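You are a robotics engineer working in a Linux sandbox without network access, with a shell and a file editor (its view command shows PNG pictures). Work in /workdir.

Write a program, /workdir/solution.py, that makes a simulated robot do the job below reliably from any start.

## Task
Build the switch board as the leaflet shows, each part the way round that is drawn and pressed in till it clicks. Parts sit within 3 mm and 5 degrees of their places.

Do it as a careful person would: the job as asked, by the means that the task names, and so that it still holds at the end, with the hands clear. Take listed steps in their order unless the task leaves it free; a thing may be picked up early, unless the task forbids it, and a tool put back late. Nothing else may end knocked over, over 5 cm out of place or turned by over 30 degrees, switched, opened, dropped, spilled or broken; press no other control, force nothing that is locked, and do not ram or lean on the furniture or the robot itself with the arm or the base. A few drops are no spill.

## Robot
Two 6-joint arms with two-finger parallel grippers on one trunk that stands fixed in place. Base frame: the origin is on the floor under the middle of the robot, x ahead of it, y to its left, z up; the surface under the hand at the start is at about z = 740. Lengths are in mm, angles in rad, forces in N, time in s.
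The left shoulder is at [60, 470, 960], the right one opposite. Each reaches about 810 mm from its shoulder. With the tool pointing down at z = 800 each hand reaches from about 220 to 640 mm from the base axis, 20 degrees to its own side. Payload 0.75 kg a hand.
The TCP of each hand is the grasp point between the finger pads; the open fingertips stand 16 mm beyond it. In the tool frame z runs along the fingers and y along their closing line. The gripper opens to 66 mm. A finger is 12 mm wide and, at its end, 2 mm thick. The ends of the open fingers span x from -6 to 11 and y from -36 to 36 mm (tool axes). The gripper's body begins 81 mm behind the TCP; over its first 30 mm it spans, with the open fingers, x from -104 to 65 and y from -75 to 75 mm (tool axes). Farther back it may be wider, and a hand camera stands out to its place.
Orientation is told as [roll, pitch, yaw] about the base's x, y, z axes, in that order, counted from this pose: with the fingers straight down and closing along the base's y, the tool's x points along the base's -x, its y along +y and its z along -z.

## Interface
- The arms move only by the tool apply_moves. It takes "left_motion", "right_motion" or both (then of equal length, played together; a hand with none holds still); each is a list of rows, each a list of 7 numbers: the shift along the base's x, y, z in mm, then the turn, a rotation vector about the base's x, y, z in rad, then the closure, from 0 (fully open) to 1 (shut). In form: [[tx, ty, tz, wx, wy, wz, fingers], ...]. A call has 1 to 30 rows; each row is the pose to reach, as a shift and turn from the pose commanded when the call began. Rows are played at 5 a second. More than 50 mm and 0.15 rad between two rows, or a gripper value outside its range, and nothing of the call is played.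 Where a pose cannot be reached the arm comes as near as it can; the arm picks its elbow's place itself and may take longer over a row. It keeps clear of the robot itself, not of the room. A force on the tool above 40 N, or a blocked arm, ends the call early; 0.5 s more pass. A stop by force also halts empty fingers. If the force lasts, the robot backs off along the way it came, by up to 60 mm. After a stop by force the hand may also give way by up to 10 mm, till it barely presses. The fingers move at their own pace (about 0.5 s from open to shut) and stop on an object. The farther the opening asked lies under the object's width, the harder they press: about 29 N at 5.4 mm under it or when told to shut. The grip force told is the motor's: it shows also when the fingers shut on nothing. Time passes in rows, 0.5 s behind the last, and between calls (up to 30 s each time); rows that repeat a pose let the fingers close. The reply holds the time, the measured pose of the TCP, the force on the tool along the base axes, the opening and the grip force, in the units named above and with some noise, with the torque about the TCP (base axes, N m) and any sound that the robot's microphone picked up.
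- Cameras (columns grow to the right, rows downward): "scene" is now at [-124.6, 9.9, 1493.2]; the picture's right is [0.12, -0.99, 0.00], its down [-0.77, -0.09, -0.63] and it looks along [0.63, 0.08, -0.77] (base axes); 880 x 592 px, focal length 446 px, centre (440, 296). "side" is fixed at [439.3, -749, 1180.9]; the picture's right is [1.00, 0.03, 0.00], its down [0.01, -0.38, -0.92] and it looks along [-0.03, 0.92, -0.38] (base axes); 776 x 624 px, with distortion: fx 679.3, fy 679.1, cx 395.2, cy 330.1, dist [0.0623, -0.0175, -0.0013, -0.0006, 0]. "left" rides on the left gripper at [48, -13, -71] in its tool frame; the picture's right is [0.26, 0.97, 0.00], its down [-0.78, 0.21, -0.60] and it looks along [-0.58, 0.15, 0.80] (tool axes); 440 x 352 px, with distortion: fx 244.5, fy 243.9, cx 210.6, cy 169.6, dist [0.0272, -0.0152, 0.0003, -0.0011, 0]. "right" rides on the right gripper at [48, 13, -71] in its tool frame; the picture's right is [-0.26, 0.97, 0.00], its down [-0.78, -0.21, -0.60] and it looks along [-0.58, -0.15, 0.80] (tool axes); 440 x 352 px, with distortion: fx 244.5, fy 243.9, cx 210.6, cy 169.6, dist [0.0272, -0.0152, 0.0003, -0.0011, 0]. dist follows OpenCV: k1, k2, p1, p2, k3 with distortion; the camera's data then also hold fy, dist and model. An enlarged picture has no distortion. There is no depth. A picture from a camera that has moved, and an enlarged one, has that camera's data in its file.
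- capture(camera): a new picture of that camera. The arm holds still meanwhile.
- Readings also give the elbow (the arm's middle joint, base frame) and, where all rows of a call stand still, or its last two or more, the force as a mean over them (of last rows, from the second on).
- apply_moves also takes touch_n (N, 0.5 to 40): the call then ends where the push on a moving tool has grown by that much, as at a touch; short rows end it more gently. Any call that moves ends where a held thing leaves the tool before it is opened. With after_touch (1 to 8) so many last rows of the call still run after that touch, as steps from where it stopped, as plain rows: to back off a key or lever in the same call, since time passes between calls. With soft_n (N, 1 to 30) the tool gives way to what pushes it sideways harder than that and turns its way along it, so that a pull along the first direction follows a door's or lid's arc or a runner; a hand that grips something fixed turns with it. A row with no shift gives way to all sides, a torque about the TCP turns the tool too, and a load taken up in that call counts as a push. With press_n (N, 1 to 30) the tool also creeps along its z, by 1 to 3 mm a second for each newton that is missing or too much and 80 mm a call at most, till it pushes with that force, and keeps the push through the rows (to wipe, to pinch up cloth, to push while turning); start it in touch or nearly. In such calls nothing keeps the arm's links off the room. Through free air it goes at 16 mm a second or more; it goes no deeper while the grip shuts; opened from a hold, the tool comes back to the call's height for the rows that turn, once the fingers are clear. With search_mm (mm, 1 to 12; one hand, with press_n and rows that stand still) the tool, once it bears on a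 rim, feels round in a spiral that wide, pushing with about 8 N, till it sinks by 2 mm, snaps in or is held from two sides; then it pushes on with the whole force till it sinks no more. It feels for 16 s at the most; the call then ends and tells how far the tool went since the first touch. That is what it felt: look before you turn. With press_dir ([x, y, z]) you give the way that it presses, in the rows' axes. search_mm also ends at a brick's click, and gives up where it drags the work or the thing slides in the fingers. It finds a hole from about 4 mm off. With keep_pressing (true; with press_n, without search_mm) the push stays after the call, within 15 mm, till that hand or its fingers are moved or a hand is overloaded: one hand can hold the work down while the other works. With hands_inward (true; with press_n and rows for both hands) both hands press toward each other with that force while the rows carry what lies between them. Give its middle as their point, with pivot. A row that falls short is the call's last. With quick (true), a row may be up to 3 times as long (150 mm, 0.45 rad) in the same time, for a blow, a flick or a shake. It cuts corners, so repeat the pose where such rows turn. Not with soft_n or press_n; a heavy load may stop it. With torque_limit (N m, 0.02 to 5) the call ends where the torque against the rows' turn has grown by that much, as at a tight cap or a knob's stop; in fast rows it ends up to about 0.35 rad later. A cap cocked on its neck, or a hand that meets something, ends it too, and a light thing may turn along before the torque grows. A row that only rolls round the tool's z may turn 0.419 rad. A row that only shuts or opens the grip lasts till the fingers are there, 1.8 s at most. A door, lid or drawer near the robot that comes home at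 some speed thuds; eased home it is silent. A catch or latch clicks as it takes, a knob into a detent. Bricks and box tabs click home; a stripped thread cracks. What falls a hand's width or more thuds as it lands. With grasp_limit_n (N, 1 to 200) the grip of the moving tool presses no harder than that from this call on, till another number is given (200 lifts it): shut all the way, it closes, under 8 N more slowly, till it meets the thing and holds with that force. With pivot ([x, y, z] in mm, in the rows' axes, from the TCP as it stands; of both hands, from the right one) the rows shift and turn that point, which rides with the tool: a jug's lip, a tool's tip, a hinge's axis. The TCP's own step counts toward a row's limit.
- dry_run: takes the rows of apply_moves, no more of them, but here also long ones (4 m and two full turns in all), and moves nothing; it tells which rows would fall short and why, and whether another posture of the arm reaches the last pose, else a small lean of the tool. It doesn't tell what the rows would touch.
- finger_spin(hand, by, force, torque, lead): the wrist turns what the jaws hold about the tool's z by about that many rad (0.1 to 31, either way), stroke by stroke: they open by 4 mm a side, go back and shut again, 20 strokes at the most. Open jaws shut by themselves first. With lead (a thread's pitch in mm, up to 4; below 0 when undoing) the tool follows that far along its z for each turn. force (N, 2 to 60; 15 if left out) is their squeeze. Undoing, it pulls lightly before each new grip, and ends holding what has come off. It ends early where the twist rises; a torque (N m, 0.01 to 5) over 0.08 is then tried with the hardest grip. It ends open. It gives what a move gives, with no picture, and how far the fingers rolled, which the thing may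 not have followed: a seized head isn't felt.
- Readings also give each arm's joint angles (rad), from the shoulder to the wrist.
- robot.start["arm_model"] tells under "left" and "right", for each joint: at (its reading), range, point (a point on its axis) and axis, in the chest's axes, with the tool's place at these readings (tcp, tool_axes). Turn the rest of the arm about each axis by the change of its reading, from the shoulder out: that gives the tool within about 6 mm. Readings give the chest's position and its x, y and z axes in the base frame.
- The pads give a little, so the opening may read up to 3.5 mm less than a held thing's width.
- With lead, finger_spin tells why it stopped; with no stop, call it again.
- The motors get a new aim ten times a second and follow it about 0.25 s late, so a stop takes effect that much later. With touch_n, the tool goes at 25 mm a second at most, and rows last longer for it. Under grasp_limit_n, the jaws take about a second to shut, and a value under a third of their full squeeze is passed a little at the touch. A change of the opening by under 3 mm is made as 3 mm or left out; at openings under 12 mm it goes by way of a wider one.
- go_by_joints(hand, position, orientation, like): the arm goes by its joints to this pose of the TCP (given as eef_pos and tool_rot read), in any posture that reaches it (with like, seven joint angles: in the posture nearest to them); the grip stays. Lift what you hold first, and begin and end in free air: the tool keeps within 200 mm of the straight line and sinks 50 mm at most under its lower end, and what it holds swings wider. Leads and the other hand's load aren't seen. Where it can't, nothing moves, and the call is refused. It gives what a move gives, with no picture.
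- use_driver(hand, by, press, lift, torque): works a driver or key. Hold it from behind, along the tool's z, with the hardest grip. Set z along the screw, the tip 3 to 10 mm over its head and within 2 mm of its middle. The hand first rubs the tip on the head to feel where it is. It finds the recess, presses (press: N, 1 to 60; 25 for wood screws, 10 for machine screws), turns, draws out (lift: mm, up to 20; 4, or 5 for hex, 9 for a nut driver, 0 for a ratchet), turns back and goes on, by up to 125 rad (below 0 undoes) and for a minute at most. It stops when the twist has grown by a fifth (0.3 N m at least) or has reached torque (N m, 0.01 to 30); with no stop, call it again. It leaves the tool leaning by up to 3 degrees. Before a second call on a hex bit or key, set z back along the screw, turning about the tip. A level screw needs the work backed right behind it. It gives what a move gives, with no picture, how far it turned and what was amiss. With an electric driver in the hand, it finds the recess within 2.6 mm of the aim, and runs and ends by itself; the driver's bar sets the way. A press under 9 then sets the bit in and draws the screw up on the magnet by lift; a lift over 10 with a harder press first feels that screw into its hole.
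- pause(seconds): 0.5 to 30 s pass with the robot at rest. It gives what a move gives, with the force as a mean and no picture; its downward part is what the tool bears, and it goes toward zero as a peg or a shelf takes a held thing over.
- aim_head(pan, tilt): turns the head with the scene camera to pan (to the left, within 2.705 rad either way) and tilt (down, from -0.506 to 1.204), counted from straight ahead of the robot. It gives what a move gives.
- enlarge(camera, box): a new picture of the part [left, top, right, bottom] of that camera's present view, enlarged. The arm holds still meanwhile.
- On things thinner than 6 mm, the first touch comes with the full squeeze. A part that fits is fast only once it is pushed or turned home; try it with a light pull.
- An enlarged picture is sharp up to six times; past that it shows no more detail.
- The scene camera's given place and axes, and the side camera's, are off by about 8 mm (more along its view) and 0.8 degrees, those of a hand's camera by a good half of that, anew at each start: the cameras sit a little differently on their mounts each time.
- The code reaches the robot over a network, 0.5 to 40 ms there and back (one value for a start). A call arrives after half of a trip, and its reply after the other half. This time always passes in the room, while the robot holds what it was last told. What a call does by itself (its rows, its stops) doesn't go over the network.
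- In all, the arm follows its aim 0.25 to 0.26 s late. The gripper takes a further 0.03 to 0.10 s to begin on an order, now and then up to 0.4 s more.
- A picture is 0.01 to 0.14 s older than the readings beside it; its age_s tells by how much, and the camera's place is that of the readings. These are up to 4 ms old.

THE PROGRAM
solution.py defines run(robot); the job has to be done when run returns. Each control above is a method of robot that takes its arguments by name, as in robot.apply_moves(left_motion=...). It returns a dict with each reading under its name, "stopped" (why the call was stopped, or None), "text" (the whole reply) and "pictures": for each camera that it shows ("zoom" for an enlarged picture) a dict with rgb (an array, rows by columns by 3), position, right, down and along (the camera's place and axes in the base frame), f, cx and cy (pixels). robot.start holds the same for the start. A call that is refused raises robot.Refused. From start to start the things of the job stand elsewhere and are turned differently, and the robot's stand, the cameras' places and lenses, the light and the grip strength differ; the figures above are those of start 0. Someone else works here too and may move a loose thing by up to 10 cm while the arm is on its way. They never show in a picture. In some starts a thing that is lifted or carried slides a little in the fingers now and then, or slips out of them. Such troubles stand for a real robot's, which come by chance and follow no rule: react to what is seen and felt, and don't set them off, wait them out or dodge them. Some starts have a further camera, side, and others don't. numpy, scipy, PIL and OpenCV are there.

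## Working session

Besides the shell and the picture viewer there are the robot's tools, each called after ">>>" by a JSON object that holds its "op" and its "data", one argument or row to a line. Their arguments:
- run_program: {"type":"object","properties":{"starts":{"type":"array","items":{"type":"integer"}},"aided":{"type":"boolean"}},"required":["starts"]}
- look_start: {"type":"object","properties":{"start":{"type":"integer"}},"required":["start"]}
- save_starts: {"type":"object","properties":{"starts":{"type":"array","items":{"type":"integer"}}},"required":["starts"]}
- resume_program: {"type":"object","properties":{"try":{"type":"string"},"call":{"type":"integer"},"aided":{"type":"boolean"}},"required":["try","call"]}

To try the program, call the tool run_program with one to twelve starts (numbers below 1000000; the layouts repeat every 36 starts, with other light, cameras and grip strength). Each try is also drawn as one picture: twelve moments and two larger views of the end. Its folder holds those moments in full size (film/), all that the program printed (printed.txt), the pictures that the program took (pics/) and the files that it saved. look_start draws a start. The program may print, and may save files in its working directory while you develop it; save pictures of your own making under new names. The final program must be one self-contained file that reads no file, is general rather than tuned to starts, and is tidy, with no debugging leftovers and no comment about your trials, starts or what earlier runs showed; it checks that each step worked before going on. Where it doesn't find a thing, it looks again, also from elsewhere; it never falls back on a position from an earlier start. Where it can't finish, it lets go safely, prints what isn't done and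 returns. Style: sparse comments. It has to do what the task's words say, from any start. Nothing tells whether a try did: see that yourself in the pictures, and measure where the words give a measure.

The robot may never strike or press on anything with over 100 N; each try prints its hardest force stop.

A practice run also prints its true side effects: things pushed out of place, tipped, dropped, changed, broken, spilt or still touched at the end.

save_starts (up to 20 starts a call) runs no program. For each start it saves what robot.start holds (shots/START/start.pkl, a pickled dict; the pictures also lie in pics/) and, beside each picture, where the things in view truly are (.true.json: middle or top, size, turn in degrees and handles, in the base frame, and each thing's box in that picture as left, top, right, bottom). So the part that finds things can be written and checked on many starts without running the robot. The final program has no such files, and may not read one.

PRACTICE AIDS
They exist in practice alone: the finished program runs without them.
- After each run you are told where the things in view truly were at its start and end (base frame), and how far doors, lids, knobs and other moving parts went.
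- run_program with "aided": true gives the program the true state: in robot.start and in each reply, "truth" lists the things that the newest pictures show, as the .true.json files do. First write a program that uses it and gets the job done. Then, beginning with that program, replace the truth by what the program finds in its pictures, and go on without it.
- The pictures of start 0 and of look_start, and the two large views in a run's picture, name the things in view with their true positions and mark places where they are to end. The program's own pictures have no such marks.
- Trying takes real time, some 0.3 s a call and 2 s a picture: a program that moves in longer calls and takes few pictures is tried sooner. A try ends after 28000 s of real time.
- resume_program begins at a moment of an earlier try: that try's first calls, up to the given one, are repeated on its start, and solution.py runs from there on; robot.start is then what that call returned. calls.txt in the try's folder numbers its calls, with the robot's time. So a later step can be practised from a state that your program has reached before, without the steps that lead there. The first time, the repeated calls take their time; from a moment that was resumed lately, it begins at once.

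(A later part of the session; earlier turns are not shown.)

```bash
cd /workdir && wc -l src/*.py && cat src/job.py
```

```text
   296 src/arm.py
   184 src/arm_old.py
    70 src/geom.py
   473 src/job.py
    56 src/kin.py
   183 src/parts.py
   198 src/plan.py
   202 src/survey.py
   266 src/track.py
    36 src/w0.py
   204 src/world.py
    39 src/x1.py
    40 src/x2.py
    54 src/x3.py
    62 src/x4.py
    30 src/x5.py
    18 src/x6.py
    30 src/x7.py
    61 src/x8.py
    16 src/x9.py
  2518 total
from plan import *


# ---------------------------------------------------------------- the job
# Doubts about a pose: spread along and about its axes, and how many mm to search.

ON_BENCH = ((4, 4, 0.8, 0.01, 0.01, 0.12), 8)
ON_BATTENS = ((3, 3, 3, 0.02, 0.02, 0.03), 9)
IN_PLACE = ((0.5, 0.5, 1.5, 0.012, 0.012, 0.006), 3)
ANYHOW = ((2.5, 2.5, 4, 0.08, 0.08, 0.06), 11)
HELD_FAST = ((0.4, 0.25, 0.3, 0.003, 0.0025, 0.003), 2.5)
SLID = ((0.5, 0.25, 1.2, 0.005, 0.02, 0.005), 6)
ASKEW = ((0.6, 0.25, 0.6, 0.025, 0.01, 0.008), 6)
TWISTED = ((1.5, 0.5, 1.5, 0.06, 0.03, 0.06), 8)
SLID_FAR = ((4, 0.3, 4, 0.015, 0.12, 0.015), 12)
SEARCH_PATTERN = [(0, 0), (0, 0), (-1.4, 0), (1.4, 0), (-2.6, 0), (2.6, 0), (0, 1.3), (0, -1.3)]
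LOOKOUTS = [(380, 420), (300, 200), (460, 180), (580, 220), (560, 420)]
MOST_TRIES = 24


class Job:
    def __init__(self, robot):
        self.robot, self.world = Listener(robot), World()
        self.arms = [Arm(self.robot, side) for side in SIDES]
        self.steps = [copy.copy(step) for step in STEPS]
        self.carry, self.upset = None, True

    def seat(self, step):
        return self.world.things[0].T @ step.place

    def others(self, thing=None):
        return solids_of(self.world.things, [thing])

    # ------------------------------------------------------------ getting about

    def travel(self, arm, goal, opening=None):
        points = [finger_points(arm.opening), finger_points(opening or 0), HAND_POINTS]
        thing = self.carry and self.carry.thing
        if thing:
            points.append(apply(self.carry.held, lattice(thing.shape.low - 3 * Z, thing.shape.high)))
        arm.parked = False
        arm.follow(route(arm, Terrain(self.world, thing), goal, np.vstack(points)), opening)

    def park(self, but=None):
        for arm in self.arms:
            if arm is not but and not arm.parked:
                aside = hand((280, -600 * SIDES[arm.side], 1030), 0, 0)
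                self.travel(arm, aside) if self.world.things else arm.follow([arm.solve(aside)[0]])
                arm.parked = True

    def in_sight(self, tool, shape, T):
        """Whether the walls of the box leave a part at some pose in sight of a hand's camera."""
        eye, points = apply(tool, CAMERA), apply(T, lattice(*(corner * (1, 1, 0) + shape.middle for corner in (shape.low, shape.high))))
        return (cast(solids_of(self.world.things[:1]), eye, unit(points - eye))[0] > norm(points - eye) - 8).all()

    def vantage(self, tool, shape, T, least):
        """The least height over a tool pose from which a part at some pose is in sight."""
        return next((height for height in np.arange(least, 70, 4) if self.in_sight(raised(tool, height), shape, T)), least)

    def approach(self, arm, tool, height, opening, thing):
        """Brings the open hand over a pose, and takes a picture of the thing that it is to handle."""
        self.park(arm)
        self.travel(arm, raised(tool, self.vantage(tool, thing.shape, thing.T, height)), opening)
        unsure = [thing] if thing.large and not thing.upright else []
        return arm.locate(solids_of(self.world.things, unsure), solids_of(unsure))

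    def calibrate(self, arm):
        inward, y = SIDES[arm.side], self.world.things[0].T[1, 3] / 2
        spots = (((380, y - 180 * inward, 900), 0, 0), ((420, y - 30 * inward, 880), inward, 0.4),
                 ((480, y - 150 * inward, 880), -2.4 * inward, -0.5))
        arm.unlearn()
        for spot in spots:
            self.park(arm)
            self.travel(arm, hand(*spot), 66)
            if arm.mount_score < 0.45:
                arm.calibrate_camera()
            if arm.mount_score > 0.3:
                arm.locate(self.others())
        arm.suspect = not arm.errors.any()

    # ------------------------------------------------------------ looking

    def survey(self):
        TAG[0] = 'survey'  # DEV
        self.park()
        self.robot.call('aim_head', pan=0, tilt=0.9)
        view, tiles = View(self.robot.call('capture', camera='scene')['pictures']['scene']), []
        for spot in itertools.product((380, 630), (-540, -180, 180, 540), [BENCH_Z + 10]):
            half = 235 * view.f / apply(inv(view.T), spot)[2] * view.size / view.size[0]
            middle = np.clip(view.project(spot), half, view.size - half)
            box = np.r_[middle - half, middle + half].tolist()
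            tiles.append(self.robot.call('enlarge', camera='scene', box=box)['pictures']['zoom'])
            LOG.append(dict(pic=1, tag='tile'))  # DEV
        self.world.survey(tiles)
        note('world', self, correction=self.world.correction)  # DEV
        print('survey: missing', self.world.missing(), 'box', self.world.things[0].T[:2, 3].round())  # DEV

    def look_around(self, kind):
        """Looks down on the bench with the hands' cameras, from one place after another, till a missing part shows."""
        TAG[0] = 'around'  # DEV
        for arm, (x, y) in itertools.product(self.arms, LOOKOUTS):
            tool = hand((x, -y * SIDES[arm.side], 980), np.pi - 0.25 * SIDES[arm.side], -0.63)
            if np.isfinite(strain(arm, tool)) and not self.world.spare(kind):
                self.park(arm)
                self.travel(arm, tool, 66)
                boxes = [np.r_[corner, np.add(corner, 0.56)] * np.tile(arm.camera.size, 2) for corner in itertools.product((0, 0.43), repeat=2)]
                tiles = [self.robot.call('enlarge', camera=arm.side, box=box.tolist())['pictures']['zoom'] for box in boxes]
                LOG.extend(dict(pic=1, tag='tile') for _ in tiles)  # DEV
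                self.world.search(tiles, arm.tool @ arm.mount @ inv(View(tiles[0]).told), fingers(arm.tool, arm.opening))
                note('around', self, tool=arm.tool, mount=arm.mount)  # DEV
                print('around', arm.side, x, y, 'missing', self.world.missing())  # DEV

    def refit(self, view, thing, doubts):
        """Corrects the pose of a thing from a hand's picture."""
        top = thing.T @ pose(0.8 * thing.shape.high[2] * Z)
        T, score = refined(view, thing.shape, thing.T, top, doubts, self.others(thing))
        print(' fit', thing.kind, round(score, 2), deg(twist(inv(thing.T) @ T)))  # DEV
        note('refit', self, kind=thing.kind, prior=thing.T, T=T, score=score)  # DEV
        if score < (0.2 if not thing.upright else 0.5 if thing.large else 0.25):
            self.world.forget(thing)
            raise Setback(f'the {thing.kind} is not where it was')
        thing.T = T

    def check_way_round(self, view, thing):
        """Tells whether a part that has look-alike turns lies as was thought, and corrects its pose."""
        others, part = self.others(thing), [(thing.shape, np.eye(4))]
        fits = [Fit([view], part, thing.T @ turn, IN_PLACE[0], others) for turn in look_alikes(thing.kind)]
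        scores = [fit.score + telltale_score(view, thing.kind, fit.T, others) for fit in fits]
        print(' way round', np.round(scores, 2).tolist())  # DEV
        if max(scores) > scores[0] + 0.05:
            thing.T = fits[np.argmax(scores)].T
            return False
        return True

    def fit_held(self, enough=0.55):
        """Corrects the pose of the carried part in the hand."""
        carry, arm, shape = self.carry, self.carry.arm, self.carry.thing.shape
        if arm.opening < carry.grip.width - 6:
            raise Setback(f'the {carry.thing.kind} has left the fingers')
        if not self.in_sight(arm.tool, shape, arm.tool @ carry.held):
            return
        view = arm.look([(shape, arm.tool @ carry.held)], 9)
        tips, known = arm.tool @ pose(TIP), arm.tool @ carry.gripped
        others = self.others(carry.thing) + fingers(arm.tool, arm.opening)
        plumb = tips @ pose(turn=np.arctan2(-tips[2, 0], -tips[2, 2]) * Y)
        pivot, doubts = (plumb, (HELD_FAST, SLID)) if carry.grip.square else (tips, (ASKEW, TWISTED))
        T, score = refined(view, shape, known, pivot, doubts, others)
        if score < enough:
            turned = [tips @ pose(turn=pitch * Y) for pitch in (-0.5, -0.33, -0.16, 0, 0.16, 0.33, 0.5)]
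            fits = [refined(view, shape, pivot @ inv(tips) @ known, pivot, [SLID_FAR], others) for pivot in turned]
            T, score = max(fits + [(T, score)], key=lambda fit: fit[1] + 0.15 * (fit[0] is T))
        print('  held', round(score, 2), deg(twist(inv(tips) @ T @ inv(known) @ tips)), 'open', arm.opening)  # DEV
        note('held', self, kind=carry.thing.kind, prior=known, T=T, score=score)  # DEV
        if score < min(enough, 0.2):
            raise Setback(f'the {carry.thing.kind} does not show in the hand')
        carry.held = inv(arm.tool) @ T
        if norm(gap(T, known) * np.repeat([1, 30], 3)) > 2:
            carry.gripped = carry.held

    def fit_board(self, seat):
        """The seat as the carrying hand's camera shows it."""
        carry = self.carry
        view = carry.arm.look()
        held = [(carry.thing.shape, carry.arm.tool @ carry.held)]
        board = placed(inv(seat), solids_of(self.world.fitted))
        fit = search(view, board, seat, np.repeat([1.0, 0.005], 3), 8, held, 2)
        print('  board', round(fit.score, 2), fit.count, deg(twist(inv(seat) @ fit.T)))  # DEV
        note('board', self, prior=seat, T=fit.T, score=fit.score, held=held[0][1], kind=carry.thing.kind)  # DEV
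        return fit.T

    # ------------------------------------------------------------ handling

    def confirm(self, carry):
        """Takes a close look at the part to be taken up, and tells whether the plan still holds."""
        TAG[0] = 'pick'  # DEV
        arm, thing, grip = carry.arm, carry.thing, carry.grip
        before, turn = thing.middle, inv(thing.T) @ carry.start
        view = self.approach(arm, carry.start @ grip.tool, HOVER, grip.opening, thing)
        self.refit(view, thing, [ON_BATTENS if thing.large else ON_BENCH if thing.upright else ANYHOW])
        if thing.kind in TELLTALES and not thing.large and not self.check_way_round(arm.look(solids_of([thing])), thing):
            return False
        carry.start = thing.T @ turn
        return norm(thing.middle - before) < 5

    def pick(self, carry):
        arm, thing, grip = carry.arm, carry.thing, carry.grip
        tips = apply(carry.start @ grip.tool, TIP)
        arm.move(raised(arm.within_reach(carry.start @ grip.tool, tips), 10), 7)
        arm.sink(TIP, tips, tips[2] - 1)
        print(' at grip', deg(gap(carry.start @ grip.tool, arm.tool, TIP)))  # DEV
        if norm(apply(arm.tool, TIP) - tips) > 4:
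            raise Setback(f'the fingers did not get round the {thing.kind}')
        arm.grip(0, grasp_limit_n=grip.squeeze)
        print(' opening', arm.opening, 'of', round(grip.width, 1))  # DEV
        if abs(arm.opening + 1 - grip.width) > 3.5:
            arm.grip(max(grip.opening, arm.opening + 6))
            raise Setback(f'the fingers missed the {thing.kind}')
        offset = twist(pose(-TIP) @ inv(arm.tool) @ carry.start @ grip.tool @ pose(TIP)) * (1, 0, 1, 1, 1, 0)
        carry.held = carry.gripped = pose(TIP + offset[:3], offset[3:]) @ pose(-TIP) @ inv(grip.tool)
        self.carry = carry
        arm.lift(25)

    def bring(self, place, height):
        """Takes the carried part over a place and measures it there."""
        carry, arm = self.carry, self.carry.arm
        self.travel(arm, self.holding_at(place, height))
        arm.locate(self.others(carry.thing), [(carry.thing.shape, arm.tool @ carry.held)])
        self.fit_held()

    def holding_at(self, place, height=0):
        """The tool pose that holds the carried part over a place, leaning as the whole way down needs it."""
        carry, point = self.carry, place[:3, 3]
        lowest = carry.arm.within_reach(place @ inv(carry.held), point, 0 if carry.thing.large else 11)
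        return carry.arm.within_reach(raised(lowest, height), point + height * Z)

    def lowest_hold(self, place):
        """The height over a place down to which the hand has room."""
        carry, tool = self.carry, self.holding_at(place)
        tips = np.vstack([finger_points(opening) for opening in (carry.grip.width, carry.grip.opening)])
        return max(1 - carry.terrain.clearance(apply(tool, tips), 0), 4 - carry.terrain.clearance(apply(tool, HAND_POINTS), 4))

    def let_go(self):
        carry, arm, self.carry = self.carry, self.carry.arm, None
        carry.thing.T = arm.tool @ carry.held
        for opening in (carry.grip.opening, carry.grip.width + 6, carry.grip.width + 3.5):
            if carry.terrain.clearance(apply(arm.tool, finger_points(opening)), 0) > 0:
                break
        print('  let go', round(opening - carry.grip.width, 1))  # DEV
        arm.grip(opening)
        arm.lift(HOVER)

    def set_down(self, place):
        TAG[0] = 'set'  # DEV
        carry, arm = self.carry, self.carry.arm
        self.bring(place, HOVER)
        if self.lowest_hold(place) > 3:
            carry.held = inv(carry.grip.tool)
        arm.move(self.holding_at(place, 8), 7, free=False)
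        arm.sink(carry.held[:3, 3], place[:3, 3] - 1.5 * Z, place[2, 3])
        print(' set down', deg(gap(place, arm.tool @ carry.held)))  # DEV
        self.let_go()
        carry.thing.T = flat(*(carry.thing.T - place)[:2, 3], 0) @ place

    def feel_in(self, goal, rim):
        """Lowers the carried part into an opening, with light pushes where it sticks, and tells whether it arrived."""
        arm, point = self.carry.arm, self.carry.held[:3, 3]
        try:
            arrived = arm.sink(point, goal, rim)
            for force in (2.5, 4.5, 0):
                if not arrived:
                    before = arm.tool
                    arm.push(before, force)
                    print('  push', force, (apply(arm.tool, point) - goal).round(1))  # DEV
                    arrived = gap(before, arm.tool)[2] > 1.2 and arm.sink(point, goal, np.inf)
            return arrived
        except Setback:
            print('STOP in feel')  # DEV
            arm.grip(0)
            return False

    def insert(self, step):
        TAG[0] = 'insert'  # DEV
        carry, arm = self.carry, self.carry.arm
        seat, step.presses, depth = carry.goal, (), max(1.5, step.entry - 10)
        vantage = self.vantage(self.holding_at(raised(seat, depth)), carry.thing.shape, seat, step.entry + 12 - depth)
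        self.bring(raised(seat, depth), vantage + 14)
        for tap, (along, across) in enumerate(SEARCH_PATTERN):
            low = depth + max(self.lowest_hold(raised(carry.goal, depth)), 0)
            if low > max(step.entry - 2.5, step.release + 1.5):
                raise Setback(f'the {step.kind} has shifted too far in the fingers')
            arm.move(self.holding_at(raised(seat, depth), vantage), 5)
            seat = self.fit_board(carry.goal)
            if depth + vantage > step.entry + 18:
                arm.move(self.holding_at(raised(seat, depth), step.entry + 12 - depth), 5)
            sideways = unit(arm.tool[:3, 1] * (1, 1, 0))
            meant = inv(seat) @ self.holding_at(raised(seat, depth)) @ carry.held
            goal = seat[:3, 3] + along * np.cross(sideways, Z) + across * sideways + low * Z
            arrived = self.feel_in(goal, seat[2, 3] + step.entry)
            self.fit_held(0 if arrived else 0.4)
            there = inv(seat) @ arm.tool @ carry.held
            highest = there[2, 3] + np.abs(there - meant)[2, :2] @ np.minimum(carry.thing.shape.high[:2], 22)
            print('  there', (along, across), deg(twist(there)), 'low', round(low, 1), arrived)  # DEV
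            centred = norm(there[:2, 3]) < 3 + max(step.entry - 3 - highest, 0) / 2
            if centred and highest < max(step.entry - 1.5, low + 1.5 + 0.3 * tap * arrived):
                self.let_go()
                carry.thing.T = raised(carry.goal, 2)
                return
            arm.lift(depth + vantage + 10 - there[2, 3], 5)
        raise Setback(f'the {step.kind} does not go in')

    def press(self, step, thing):
        """Pushes a part that stands in its place with the fingertips, harder and harder, till it clicks."""
        TAG[0] = 'press'  # DEV
        seat, clicks = self.seat(step), self.robot.clicks
        arm, tool, opening = plan_press(self.arms, Terrain(self.world, thing), step, seat)
        print(' press', arm.side, 'tilt', round(np.degrees(np.arccos(-tool[2, 2]))), 'spare', round(float(arm.solve(seat @ tool)[1])))  # DEV
        view = self.approach(arm, seat @ tool, step.entry + 14, max(opening, 50), thing)
        self.refit(view, thing, (IN_PLACE, ANYHOW))
        if not self.stands_in(thing, step):
            return False
        step.presses += (tool,)
        there = inv(seat) @ thing.T
        jammed = there[2, 3] > 4.5 and not thing.large
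        high_side = np.clip(-there[:2, 2] / 0.08, -1, 1) * 0.55 * thing.shape.high[:2] * (jammed and not opening)
        goal = seat @ flat(*high_side, 0) @ tool
        tips = apply(goal, TIP)
        arm.grip(opening)
        arm.move(raised(goal, max(there[2, 3], 2) + 8), 6, free=False)
        arm.sink(TIP, tips - Z, tips[2] + 1)
        try:
            for force in (4, 8, 12, 15, 18, 21, 24, 27, 30):
                height = gap(arm.tool, goal, TIP)[2]
                if self.robot.clicks > clicks or norm(gap(goal, arm.tool, TIP)[:2]) > 5:
                    break
                if force > 12 and (height > 4.5 or high_side.any()):
                    break
                arm.push(goal, force)
                print('  push', force, deg(gap(arm.tool, goal, TIP)), arm.force)  # DEV
            arm.push(goal, 0)
        except Setback as stop:
            print('STOP', stop)
        if height > 4.5:
            thing.T = raised(thing.T, height - there[2, 3])
        else:
            thing.T = seat @ flat(0, 0, 2, yaw_of(there))
        arm.lift(25)
        return self.robot.clicks > clicks

    # ------------------------------------------------------------ the steps

    def stands_in(self, thing, step):
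        """Whether a part is far enough in the place of a step to be pressed home."""
        there = inv(self.seat(step)) @ thing.T
        top, turned = apply(there, 0.6 * thing.shape.high[2] * Z), wrap(yaw_of(there), 2 * np.pi / len(symmetries(step.kind)))
        return (thing.kind == step.kind and norm(top[:2]) < 3.5 and tilt_of(there) < 0.25 and abs(turned) < 0.2
                and there[2, 3] < (step.entry - 1.5 if len(step.presses) < 3 else 4.5))

    def choose(self, step):
        def carry_of(thing, regrip):
            return Transfer(self.arms, Terrain(self.world, thing), thing, self.seat(step), step, regrip)

        self.look_around(step.kind)
        if not self.world.spare(step.kind):
            self.world.mirages.clear()
            raise Setback(f'no {step.kind} is in sight')
        for thing in sorted(self.world.spare(step.kind), key=lambda thing: (thing.upright, carry_of(thing, False).cost)):
            carry = carry_of(thing, True)
            if np.isfinite(carry.cost):
                print('CARRY', step.kind, describe(carry), 't', CLOCK[0])  # DEV
                if not thing.upright: print(' lies', deg(twist(thing.T)))  # DEV
                return carry
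            print(' no way', deg(twist(thing.T)), carry.in_reach)  # DEV
            if not carry.in_reach:
                self.world.forget(thing)
        raise Setback(f'no grip takes the {step.kind} to its place')

    def advance(self, step):
        """Does the next thing that a step needs."""
        thing = next((thing for thing in self.world.loose if self.stands_in(thing, step)), None)
        if not thing:
            carry = self.choose(step)
            if self.confirm(carry):
                try:
                    self.pick(carry)
                    self.insert(step) if carry.final else self.set_down(carry.goal)
                except Setback:
                    step.failed_grips += (carry.grip.tool,)
                    raise
        elif self.press(step, thing) or (step.presses and self.unclicked() < 0):
            step.thing, thing.T, step.presses = thing, self.seat(step), ()
            self.world.fitted.append(thing)
        elif step.presses and len(step.presses) % 3 == 0:
            raise Setback(f'the {step.kind} does not click')

    def unclicked(self):
        return sum(step.thing is not None for step in self.steps) - self.robot.clicks

    def mend(self, near):
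        """Presses on the fitted parts round a step's place till those that popped out have clicked in again."""
        fitted = [step for step in self.steps if step.thing]
        for step in sorted(fitted[2:] or fitted, key=lambda step: step.thing.distance(apply(self.seat(near), 10 * Z))):
            if self.unclicked() > 0 and len(step.presses) < 2:
                print('MEND', step.kind)  # DEV
                thing = step.thing
                self.world.fitted.remove(thing)
                try:
                    self.press(step, thing)
                finally:
                    if thing in self.world.things and self.stands_in(thing, step):
                        thing.T = self.seat(step)
                        self.world.fitted.append(thing)
                    else:
                        step.thing = None
        if self.unclicked() <= 0:
            for step in fitted:
                step.presses = ()

    def free_hand(self):
        for _ in range(3):
            carry = self.carry
            if carry and carry.arm.opening > 5:
                try:
                    carry.arm.lift(20)
                    carry.goal = carry.refuge()
                    self.set_down(carry.goal)
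                except Setback as setback:
                    print(setback)
                    carry.held = carry.gripped = inv(carry.grip.tool)
        if self.carry:
            self.let_go()

    def recover(self):
        """Gets the hand free and looks over the bench again."""
        self.free_hand()
        self.survey()
        for arm in self.arms:
            if arm.suspect:
                self.calibrate(arm)
        self.upset = False

    def next_step(self):
        waiting = [step for step in self.steps if not step.thing] or self.steps[-1:] * self.unclicked()
        due = [step for step in waiting if step.stage == waiting[0].stage and step.tries < MOST_TRIES]
        return min(due, key=lambda step: step.tries // 8, default=None)

    def build(self):
        while step := self.next_step():
            if not step.tries: print('STEP', step.kind, step.place[:2, 3]); step.began = CLOCK[0]  # DEV
            if CLOCK[0] > DEV_TIME: return  # DEV
            dump()  # DEV
            step.tries += 1
            try:
                if self.upset:
                    self.recover()
                self.mend(step)
                if not step.thing:
                    self.advance(step)
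                    self.mend(step)
            except Setback as setback:
                print('SETBACK', setback)
                self.upset = True
                step.setbacks += 1
                for arm in self.arms * (step.setbacks % 3 == 0):
                    arm.suspect = True

    def leave(self):
        for _ in range(3):
            try:
                self.free_hand()
                self.park()
            except Setback as setback:
                print(setback)


DEV_TIME = 3600  # DEV
def deg(g): return np.r_[g[:3], np.degrees(g[3:])].round(1)  # DEV
def note(what, job, **k): LOG.append(dict(note=what, things=[(t.kind, t.T, t in job.world.fitted) for t in job.world.things if not (job.carry and job.carry.thing is t)], **k))  # DEV
def describe(t): return f"{t.arm.side} cost {t.cost:.2f} w {t.grip.width:.0f} tilt {np.degrees(np.arccos(-t.grip.tool[2,2]))*np.sign(-t.grip.tool[2,0]+1e-9):.0f} tip {t.grip.swing} {apply(t.grip.tool,TIP).round()} spare {t.arm.solve(t.start@t.grip.tool)[1]:.0f},{t.arm.solve(t.goal@t.grip.tool)[1]:.0f} {'FINAL' if t.final else 'stage '+str(t.goal[:2,3].round())}"  # DEV


def run(robot):
    np.set_printoptions(precision=1, suppress=True, linewidth=200)  # DEV
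    job = Job(robot)
    try:
        job.build()
    except Exception:  # DEV
        import traceback; print(traceback.format_exc())  # DEV
    finally:
        job.leave()
    dump()  # DEV
    print(' ' * 3200)  # DEV
    import resource; u = resource.getrusage(0); print('MB', u.ru_maxrss >> 10, 'cpu', round(u.ru_utime), 't', CLOCK[0])  # DEV
    print('not done:', [step.kind for step in job.steps if not step.thing], job.unclicked())
```

```bash
cd /workdir; cat ed.py; cat mk.sh; cat build.py
```

```text
def sub(f,*pairs):
    f=f if '.' in f else f'/workdir/src/{f}.py'
    s=open(f).read()
    for a,b in zip(pairs[::2],pairs[1::2]):
        if isinstance(a,tuple):
            assert s.count(a[0])==1,(f,a[0],s.count(a[0]))
            i=s.index(a[0]); j=s.index(a[1],i+1); s=s[:i]+b+s[j:]
        else:
            assert s.count(a)==1,(f,a,s.count(a))
            s=s.replace(a,b)
    open(f,'w').write(s)
python3 build.py geom track parts kin arm survey world plan job
import sys,re
out=''
for n in sys.argv[1:]:
    t=open(f'/workdir/src/{n}.py').read()
    t=re.sub(r'^from \w+ import \*\n','',t,flags=re.M)
    out+=t.strip('\n')+'\n\n\n'
open('/workdir/solution.py','w').write(out.rstrip('\n')+'\n')
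```

```bash
cd /workdir && cat src/geom.py src/arm.py src/kin.py
```

```text
import collections
import copy
import functools
import itertools

import cv2
import numpy as np
from scipy.optimize import linear_sum_assignment
from scipy.spatial import ConvexHull
from scipy.spatial.transform import Rotation

BENCH_Z = 740.0
BATTEN_Z = BENCH_Z + 14
X, Y, Z = np.eye(3)


# ---------------------------------------------------------------- poses

def pose(shift=(0, 0, 0), turn=(0, 0, 0)):
    T = np.eye(4)
    T[:3, :3] = cv2.Rodrigues(np.array(turn, float))[0]
    T[:3, 3] = shift
    return T


def flat(x, y, z, yaw=0.0):
    return pose((x, y, z), (0, 0, yaw))


def raised(T, height):
    return pose(height * Z) @ T


def inv(T):
    out = np.eye(4)
    out[:3, :3] = T[:3, :3].T
    out[:3, 3] = -T[:3, :3].T @ T[:3, 3]
    return out


def apply(T, points):
    return np.asarray(points, float) @ T[:3, :3].T + T[:3, 3]


def rotvec(T):
    return Rotation.from_matrix(T[:3, :3]).as_rotvec()


def twist(T):
    return np.r_[T[:3, 3], rotvec(T)]


def yaw_of(T):
    return np.arctan2(T[1, 0] - T[0, 1], T[0, 0] + T[1, 1])


def tilt_of(T):
    return np.arccos(np.clip(T[2, 2], -1, 1))


def wrap(angle, period=2 * np.pi):
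    return (angle + period / 2) % period - period / 2


def norm(v):
    return np.linalg.norm(v, axis=-1)


def unit(v):
    return v / np.maximum(norm(v), 1e-9)[..., None]
from kin import *


# ---------------------------------------------------------------- one arm

DOWN = pose(turn=np.pi * Y)
JOINT_STIFFNESS = np.array([43, 265, 227, 78, 37, 10.4]) * 1000.0
JOINT_SAG = np.array([23.3, 6.07, 2.58, 12.5, 26.2, 96]) / 1e6
JOINT_SLACK = np.array([2.5, 11, 5, 2.2, 4, 2.5]) / 1000
HAND_WEIGHT, ELBOW_WEIGHT = 5.8, 3.3
SHIFTS = np.mgrid[-5:5.1:0.25, -5:5.1:0.25, -9:1.1:0.25].reshape(3, -1).T
LEANS = np.mgrid[-17:18, -7:8, :1].reshape(3, -1).T / 70
LEANING = np.array([pose(turn=turn) for turn in LEANS])
FIRST_DOUBT = np.diag(np.repeat([0.035, 0.035, 12, 0.015, 1, 0.008], 3) ** 2)


class Setback(Exception):
    """A step did not work out and has to be tried afresh."""


class Listener:
    """Passes calls on to the robot, and counts the parts that were heard to click in and not to pop out again."""

    def __init__(self, robot):
        self.robot, self.start, self.clicks = robot, robot.start, 0

    def call(self, control, **arguments):
        try:
            reply = getattr(self.robot, control)(**arguments)
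        except self.robot.Refused as refusal:
            raise Setback(f'{control} was refused: {refusal}')
        for line in reply['text'].splitlines():
            if line.startswith('heard'):
                self.clicks += line.count('snap') - line.count('pop')
                print('   ', line)  # DEV
        CLOCK[0] = reply.get('time_s', CLOCK[0])  # DEV
        return reply


def gap(goal, T, point=(0, 0, 0)):
    """Shift of a point and turn, both along the base axes, that take T to goal."""
    return np.r_[apply(goal, point) - apply(T, point), rotvec(goal @ inv(T))]


def between(A, B, share):
    T = pose(turn=share * rotvec(B @ inv(A))) @ A
    T[:3, 3] = A[:3, 3] + share * (B - A)[:3, 3]
    return T


class Arm:
    """Moves one arm in true poses: learns its calibration errors and takes up the slack in its joints."""

    def __init__(self, robot, side):
        self.robot, self.side = robot, side
        self.parked, self.suspect = False, True
        self.unlearn()
        self.read(robot.start)
        self.anchor()
        self.closure = 1 - min(self.opening, 66) / 66
        self.camera = View(robot.start['pictures'][side])
        self.told_mount = inv(forward(side, self.q)) @ self.camera.told
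        self.mount, self.mount_score = self.told_mount, 0.3

    def read(self, reply):
        self.q = np.delete(reply[self.side + '_joint angles'], 2)
        T = pose(reply[self.side + '_eef_pos'], Rotation.from_euler('xyz', reply[self.side + '_tool_rot']).as_rotvec())
        self.sharpen(T @ DOWN)
        self.opening = reply[self.side + '_opening']
        self.force = np.array(reply[self.side + '_contact_force'])

    def sharpen(self, T):
        """Refines the rounded joint readings with a reading of the tool's pose."""
        scale = np.repeat([0.15, 0.0007], 3)
        A = np.vstack([jacobian(self.side, self.q) / scale[:, None], np.eye(6) / 0.0015])
        miss = np.r_[gap(T, forward(self.side, self.q)) / scale, np.zeros(6)]
        self.q = self.q + np.linalg.lstsq(A, miss, rcond=None)[0]

    def tool_at(self, q):
        e = self.errors
        foot = pose(shoulder(self.side))
        return foot @ pose(e[6:9], e[9:12]) @ inv(foot) @ forward(self.side, q + e[:6]) @ pose(e[12:15], e[15:])

    def solve(self, T):
        """Joint readings for true tool poses, and the spare reach."""
        e = self.errors
        foot = pose(shoulder(self.side))
        local = foot @ inv(pose(e[6:9], e[9:12])) @ inv(foot) @ T @ inv(pose(e[12:15], e[15:]))
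        q, spare = inverse(self.side, local, Q_HIGH[1] + e[1])
        return q - e[:6], spare

    def solve_near(self, T, like):
        q = self.solve(T)[0] + self.errors[:6]
        postures = [posture - self.errors[:6] for posture in (q, np.r_[q[:3], q[3] + np.pi, -q[4], q[5] + np.pi])]
        return like + min((wrap(posture - like) for posture in postures), key=lambda change: np.abs(change).sum())

    @property
    def tool(self):
        return self.tool_at(self.q)

    def sensitivity(self):
        T, base = self.tool, np.eye(6)
        base[:3, 3:] = np.cross(np.eye(3), T[:3, 3] - shoulder(self.side)).T
        return np.c_[jacobian(self.side, self.q + self.errors[:6]), base, np.kron(np.eye(2), T[:3, :3])]

    def unlearn(self):
        self.errors, self.doubt = np.zeros(18), FIRST_DOUBT

    def learn(self, true_tool, cov):
        """Updates the joint, base and tool errors from one measured pose of the tool."""
        prior = self.errors
        for _ in range(3):
            H = self.sensitivity()
            gain = self.doubt @ H.T @ np.linalg.inv(H @ self.doubt @ H.T + cov + np.diag(np.repeat([0.6, 0.003], 3) ** 2))
            self.errors = prior + gain @ (gap(true_tool, self.tool) + H @ (self.errors - prior))
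        self.doubt = self.doubt - gain @ H @ self.doubt + 2e-4 * FIRST_DOUBT

    def give(self, q):
        """How far the joints sag under the arm's weight, and how far friction keeps them behind their aim."""
        torque = -HAND_WEIGHT * jacobian(self.side, q, -145 * Z)[2]
        torque[1] += ELBOW_WEIGHT * (UPPER_ARM[0] * np.cos(q[1]) + UPPER_ARM[2] * np.sin(q[1]))
        slack = JOINT_SLACK.copy()
        slack[1] += 1e-6 * abs(torque[1])
        return torque * JOINT_SAG, slack

    def anchor(self):
        self.aim, self.way = self.q - self.give(self.q)[0], np.zeros(6)

    def follow(self, path, opening=None, force=(0, 0, 0), free=True, **options):
        """Plays a list of joint targets, each led by sag and slack and by the spring of the given force."""
        if opening is not None:
            self.closure = float(np.clip(1 - opening / 66, 0, 1))
        aims, before = [], self.q
        for q in path:
            moving = np.abs(q - before) > 0.001
            self.way, before = np.where(moving, np.sign(q - before), self.way), np.where(moving, q, before)
            sag, slack = self.give(q)
            spring = np.array(force, float) @ jacobian(self.side, q, TIP)[:3] / JOINT_STIFFNESS
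            aims.append(np.clip(q - sag + self.way * slack + spring, Q_LOW, Q_HIGH))
        rows = []
        for a, b in zip([self.aim] + aims, aims):
            for count in itertools.count(int(np.abs(b - a).max() / 0.25) + 1):
                line = np.linspace(a, b, count + 1)
                poses = [forward(self.side, q) for q in line]
                steps = np.array([gap(B, A) for A, B in zip(poses, poses[1:])])
                if norm(steps[:, :3]).max() < 45 and norm(steps[:, 3:]).max() < 0.145:
                    break
            rows += list(line[1:])
        last = norm(steps[-1, :3]) + 200 * norm(steps[-1, 3:])
        rows += rows[-1:] * (4 if last > 12 else 2 if last > 2 else 1)
        start = self.q
        for k in range(0, len(rows), 30):
            origin = forward(self.side, self.aim)
            self.aim = rows[k:k + 30][-1]
            self.play([gap(forward(self.side, q), origin) for q in rows[k:k + 30]], **options)
        LOG.append(dict(side=self.side, goal=path[-1], aim=self.aim, way=self.way, q=self.q, start=start, free=free, tool=self.tool, force=self.force, push=force, tag=TAG[0]))  # DEV
        if free:
            self.correct_aim(start)

    def correct_aim(self, start):
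        """Corrects the reckoned aim of the motors by where the joints came to rest in free air."""
        sag, slack = self.give(self.q)
        lead = self.aim + sag - self.q
        moved = (self.q - start) * self.way > 0.002
        self.aim = self.aim + 0.6 * (np.where(moved, np.sign(self.way) * slack, np.clip(lead, -slack, slack)) - lead)

    def play(self, rows, **options):
        motion = [[*map(float, row), self.closure] for row in rows]
        reply = self.robot.call('apply_moves', **{self.side + '_motion': motion}, **options)
        self.read(reply)
        if reply['stopped'] or 'out of reach' in reply['text']:
            self.anchor()
            print(reply['text'][:300], self.q, TAG[0])  # DEV
            raise Setback(reply['stopped'] or 'a pose was out of reach')

    def line(self, start, goal, step=30.0):
        """Joint targets on the straight way from the given joint angles to a tool pose."""
        A = self.tool_at(start)
        miss = gap(goal, A)
        count = int(max(norm(miss[:3]) / step, norm(miss[3:]) / 0.12)) + 1
        path = [start]
        for k in range(count):
            path.append(self.solve_near(between(A, goal, (k + 1) / count), path[-1]))
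        return path[1:]

    def move(self, goal, step=30.0, **options):
        self.follow(self.line(self.q, goal, step), **options)

    def lift(self, height, step=8.0):
        self.move(raised(self.tool, height), step)

    def within_reach(self, goal, pivot, ease=0):
        """Leans a tool pose about a point by as little as brings it within reach, if it can with some mm of ease."""
        leaning = pose(pivot) @ LEANING @ pose(-pivot) @ goal
        spare = self.solve(leaning)[1]
        if spare.max() <= 2.5:
            raise Setback('the place is out of reach with this grip')
        costs = np.hypot(norm(LEANS * (100, 150, 0)), np.maximum(ease - spare, 0))
        return leaning[np.where(spare > 2.5, costs, np.inf).argmin()]

    def shift(self, point, wanted, free):
        """Moves a point of the tool by a few mm. Turns are too coarse for that, and so is turning the shoulder back."""
        start, (sag, slack) = self.q, self.give(self.q)
        per_mm = np.linalg.pinv(jacobian(self.side, self.aim))[:, :3]
        lead = self.aim + sag - start + SHIFTS @ per_mm.T
        miss = wanted - (lead - np.clip(lead, -slack, slack)) @ jacobian(self.side, start + self.errors[:6], point)[:3].T
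        best = np.argmin(miss ** 2 @ (1, 1, 0.5) + SHIFTS ** 2 @ (0.02, 0.02, 0) - 1000 * np.minimum(lead[:, 1], 0))
        self.aim, self.way = self.aim + per_mm @ SHIFTS[best], np.clip(lead[best] / slack, -1, 1)
        before = apply(self.tool, point)  # DEV
        self.play([np.r_[SHIFTS[best], 0, 0, 0]] * 2)
        LOG.append(dict(side=self.side, shift=SHIFTS[best], wanted=wanted, expected=wanted - miss[best], got=apply(self.tool, point) - before, lead=lead[best].copy(), aim=self.aim, q=self.q, start=start, free=free, tool=self.tool, force=self.force, tag=TAG[0]))  # DEV
        if free:
            self.correct_aim(start)

    def sink(self, point, goal, rim):
        """Lowers a point of the tool to a place step by step, and tells whether it got there.

        From the height of the rim on, it expects a touch and gives way to the sides."""
        stalls, at = 0, apply(self.tool, point)
        while stalls < 2 and at[2] > goal[2] + 0.6:
            wanted = (goal - at) * (at[2] > rim - 1)
            wanted[2] = -min(np.clip((at[2] - rim) / 2.5, 1.8, 4), at[2] - goal[2] + 0.3)
            self.shift(point, wanted, at[2] + wanted[2] > rim + 2)
            before, at = at, apply(self.tool, point)
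            stalls = stalls + 1 if before[2] - at[2] < 0.4 else 0
            if TAG[0] == 'insert': print('   sink', (at - (*goal[:2], rim)).round(1))  # DEV
        return at[2] < goal[2] + 1.2

    def push(self, over, force):
        """Bears down with a force on the vertical through a pose, leading against the wrist's pull toward the shoulder."""
        outward = unit((over[:3, 3] - shoulder(self.side)) * (1, 1, 0))
        target = pose(0.17 * max(force - 4, 0) * outward) @ raised(over, gap(self.tool, over, TIP)[2] - 0.7)
        self.follow([self.solve_near(target, self.q)], force=-force * Z, free=False)

    def grip(self, opening, **options):
        self.closure = float(np.clip(1 - opening / 66, 0, 1))
        self.play(np.zeros((2, 6)), **options)

    def look(self, things=(), margin=5):
        """A picture of the hand camera's whole view, or enlarged on some things."""
        size = self.camera.size
        half = middle = size / 2
        if things:
            self.camera.T = self.tool @ self.mount
            points = np.vstack([apply(T, lattice(shape.low - margin, shape.high + margin)) for shape, T in things])
            pixels = np.clip(self.camera.project(points), 0, size)
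            half = max((np.ptp(pixels, axis=0) / size).max(), 0.2) * size / 2
            middle = np.clip((pixels.min(0) + pixels.max(0)) / 2, half, size - half)
        box = np.r_[middle - half, middle + half].tolist()
        view = View(self.robot.call('enlarge', camera=self.side, box=box)['pictures']['zoom'])
        view.rgb *= np.clip(200 / np.percentile(view.rgb[::4, ::4], 98), 1, 1.7)
        self.sharpen(view.told @ inv(self.told_mount))
        view.T = self.tool @ self.mount
        mask(view, fingers(self.tool, self.opening), 2)
        LOG.append(dict(side=self.side, pic=1, T=view.T, tool=self.tool, q=self.q, opening=self.opening, tag=TAG[0], time=CLOCK[0]))  # DEV
        return view

    def calibrate_camera(self):
        """Finds the true mount of the hand camera from the outline of the open fingers."""
        view = self.look()
        view.hidden[:] = 0
        whole, ends = ([finger(side, length, self.opening) for side in (-1, 1)] for length in (70, 36))
        tool, shape = flat(0, 0, 1000) @ DOWN, Shape(*whole).tracing(*ends)
        view.T = tool @ self.told_mount
        fit = max((search(view, [(shape, np.eye(4))], pose(depth * view.T[:3, 2]) @ tool, np.repeat([8, 0.006], 3), 55)
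                   for depth in (-16, -8, 0, 8, 16)), key=lambda f: f.score)
        print('camera', self.side, round(fit.score, 2))  # DEV
        if fit.score > self.mount_score:
            self.mount, self.mount_score = inv(fit.T) @ view.T, fit.score

    def locate(self, things, held=()):
        """Takes a picture, and learns from the known things in it where the hand truly is."""
        view = self.look()
        mask(view, fingers(self.tool, self.opening) + list(held))
        H, pivot = self.sensitivity(), pose(self.tool[:3, 3])
        for doubt, least, points in ((self.doubt, 0.3, 40), (self.doubt + 0.1 * FIRST_DOUBT, 0.47, 200)):
            spread = H @ doubt @ H.T + np.diag(np.repeat([1.5, 0.007], 3) ** 2)
            sigma = 1.5 * np.sqrt(np.diag(spread))
            reach = np.clip(2.5 * norm(sigma[:3]), 10, 80)
            fit = search(view, placed(inv(pivot), things), pivot, sigma, reach, count=2 + int(reach / 10))
            seen = pivot @ inv(fit.T) @ self.tool
            miss = gap(seen, self.tool)
            print('locate', self.side, round(fit.score, 2), fit.count, round(reach), miss[:3].round(1), np.degrees(miss[3:]).round(1))  # DEV
            likely = miss @ np.linalg.solve(spread + 4 * fit.cov, miss) < 30 or fit.score * (fit.count > 600) > 0.6
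            if fit.score > least and fit.score * fit.count > points and likely:
                self.doubt = doubt
                self.learn(seen, 4 * fit.cov)
                break
        view.T = self.tool @ self.mount
        mask(view, fingers(self.tool, self.opening), 2)
        LOG[-1]['after'] = self.tool  # DEV
        return view


LOG, TAG, CLOCK = [], [None], [0]  # DEV
def dump(): import pickle; pickle.dump(LOG, open('log.pkl', 'wb'))  # DEV
from parts import *


# ---------------------------------------------------------------- arm kinematics

SIDES = {'left': -1, 'right': 1}
UPPER_ARM, FOREARM, HAND = np.array([59.55, 0, 300]), 300.0, 199.8
Q_LOW = np.array([-3.05, -1.81, 0.26, -3.05, -1.83, -3.05])
Q_HIGH = np.array([3.05, 1.2217, 3.10, 3.05, 2.19, 3.05])


def shoulder(side):
    return np.array([60.0, -470.0 * SIDES[side], 960.0])


def chain(side, q):
    """Tool pose, and a point and the axis of each joint."""
    s = SIDES[side]
    T, points, axes = np.eye(4), [], []
    for offset, axis, angle in zip((shoulder(side), 0 * Z, UPPER_ARM, FOREARM * Z, 0 * Z, 0 * Z),
                                   (s * Z, Y, Y, s * Z, Y, s * Z), q):
        T = T @ pose(offset, axis * angle)
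        points.append(T[:3, 3])
        axes.append(T[:3, :3] @ axis)
    return T @ pose(HAND * Z), np.array(points), np.array(axes)


def forward(side, q):
    return chain(side, q)[0]


def jacobian(side, q, point=(0, 0, 0)):
    T, points, axes = chain(side, q)
    return np.c_[np.cross(axes, apply(T, point) - points), axes].T


def inverse(side, T, lift_limit):
    """Joint angles for tool poses, and the spare reach of the wrist in mm."""
    s = SIDES[side]
    x, y, high = np.moveaxis(T[..., :3, 3] - HAND * T[..., :3, 2] - shoulder(side), -1, 0)
    heading, out = np.arctan2(y, x), np.hypot(x, y)
    upper, bend = norm(UPPER_ARM), np.arctan2(UPPER_ARM[0], UPPER_ARM[2])
    elbow_out, elbow_high = upper * np.sin(lift_limit + bend), upper * np.cos(lift_limit + bend)
    limit = np.where(high > 2 * elbow_high, np.sqrt(np.maximum((upper + FOREARM) ** 2 - high ** 2, 1)),
                     elbow_out + np.sqrt(np.maximum(FOREARM ** 2 - (high - elbow_high) ** 2, 1)))
    spare, out = limit - out, np.minimum(out, limit - 0.5)
    span = np.clip(np.hypot(out, high), 10, upper + FOREARM - 0.01)
    lift = np.arctan2(out, high) - np.arccos((upper ** 2 + span ** 2 - FOREARM ** 2) / (2 * upper * span)) - bend
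    elbow = np.arccos((span ** 2 - upper ** 2 - FOREARM ** 2) / (2 * upper * FOREARM)) + bend
    h, pitch = heading[..., None], (lift + elbow)[..., None]
    outward = np.cos(h) * T[..., 0, :3] + np.sin(h) * T[..., 1, :3]
    a = np.cos(pitch) * outward - np.sin(pitch) * T[..., 2, :3]
    b = np.cos(h) * T[..., 1, :3] - np.sin(h) * T[..., 0, :3]
    c = np.sin(pitch) * outward + np.cos(pitch) * T[..., 2, :3]
    return np.stack([s * heading, lift, elbow, s * np.arctan2(b[..., 2], a[..., 2]),
                     np.arccos(np.clip(c[..., 2], -1, 1)), s * np.arctan2(c[..., 1], -c[..., 0])], -1), spare
```

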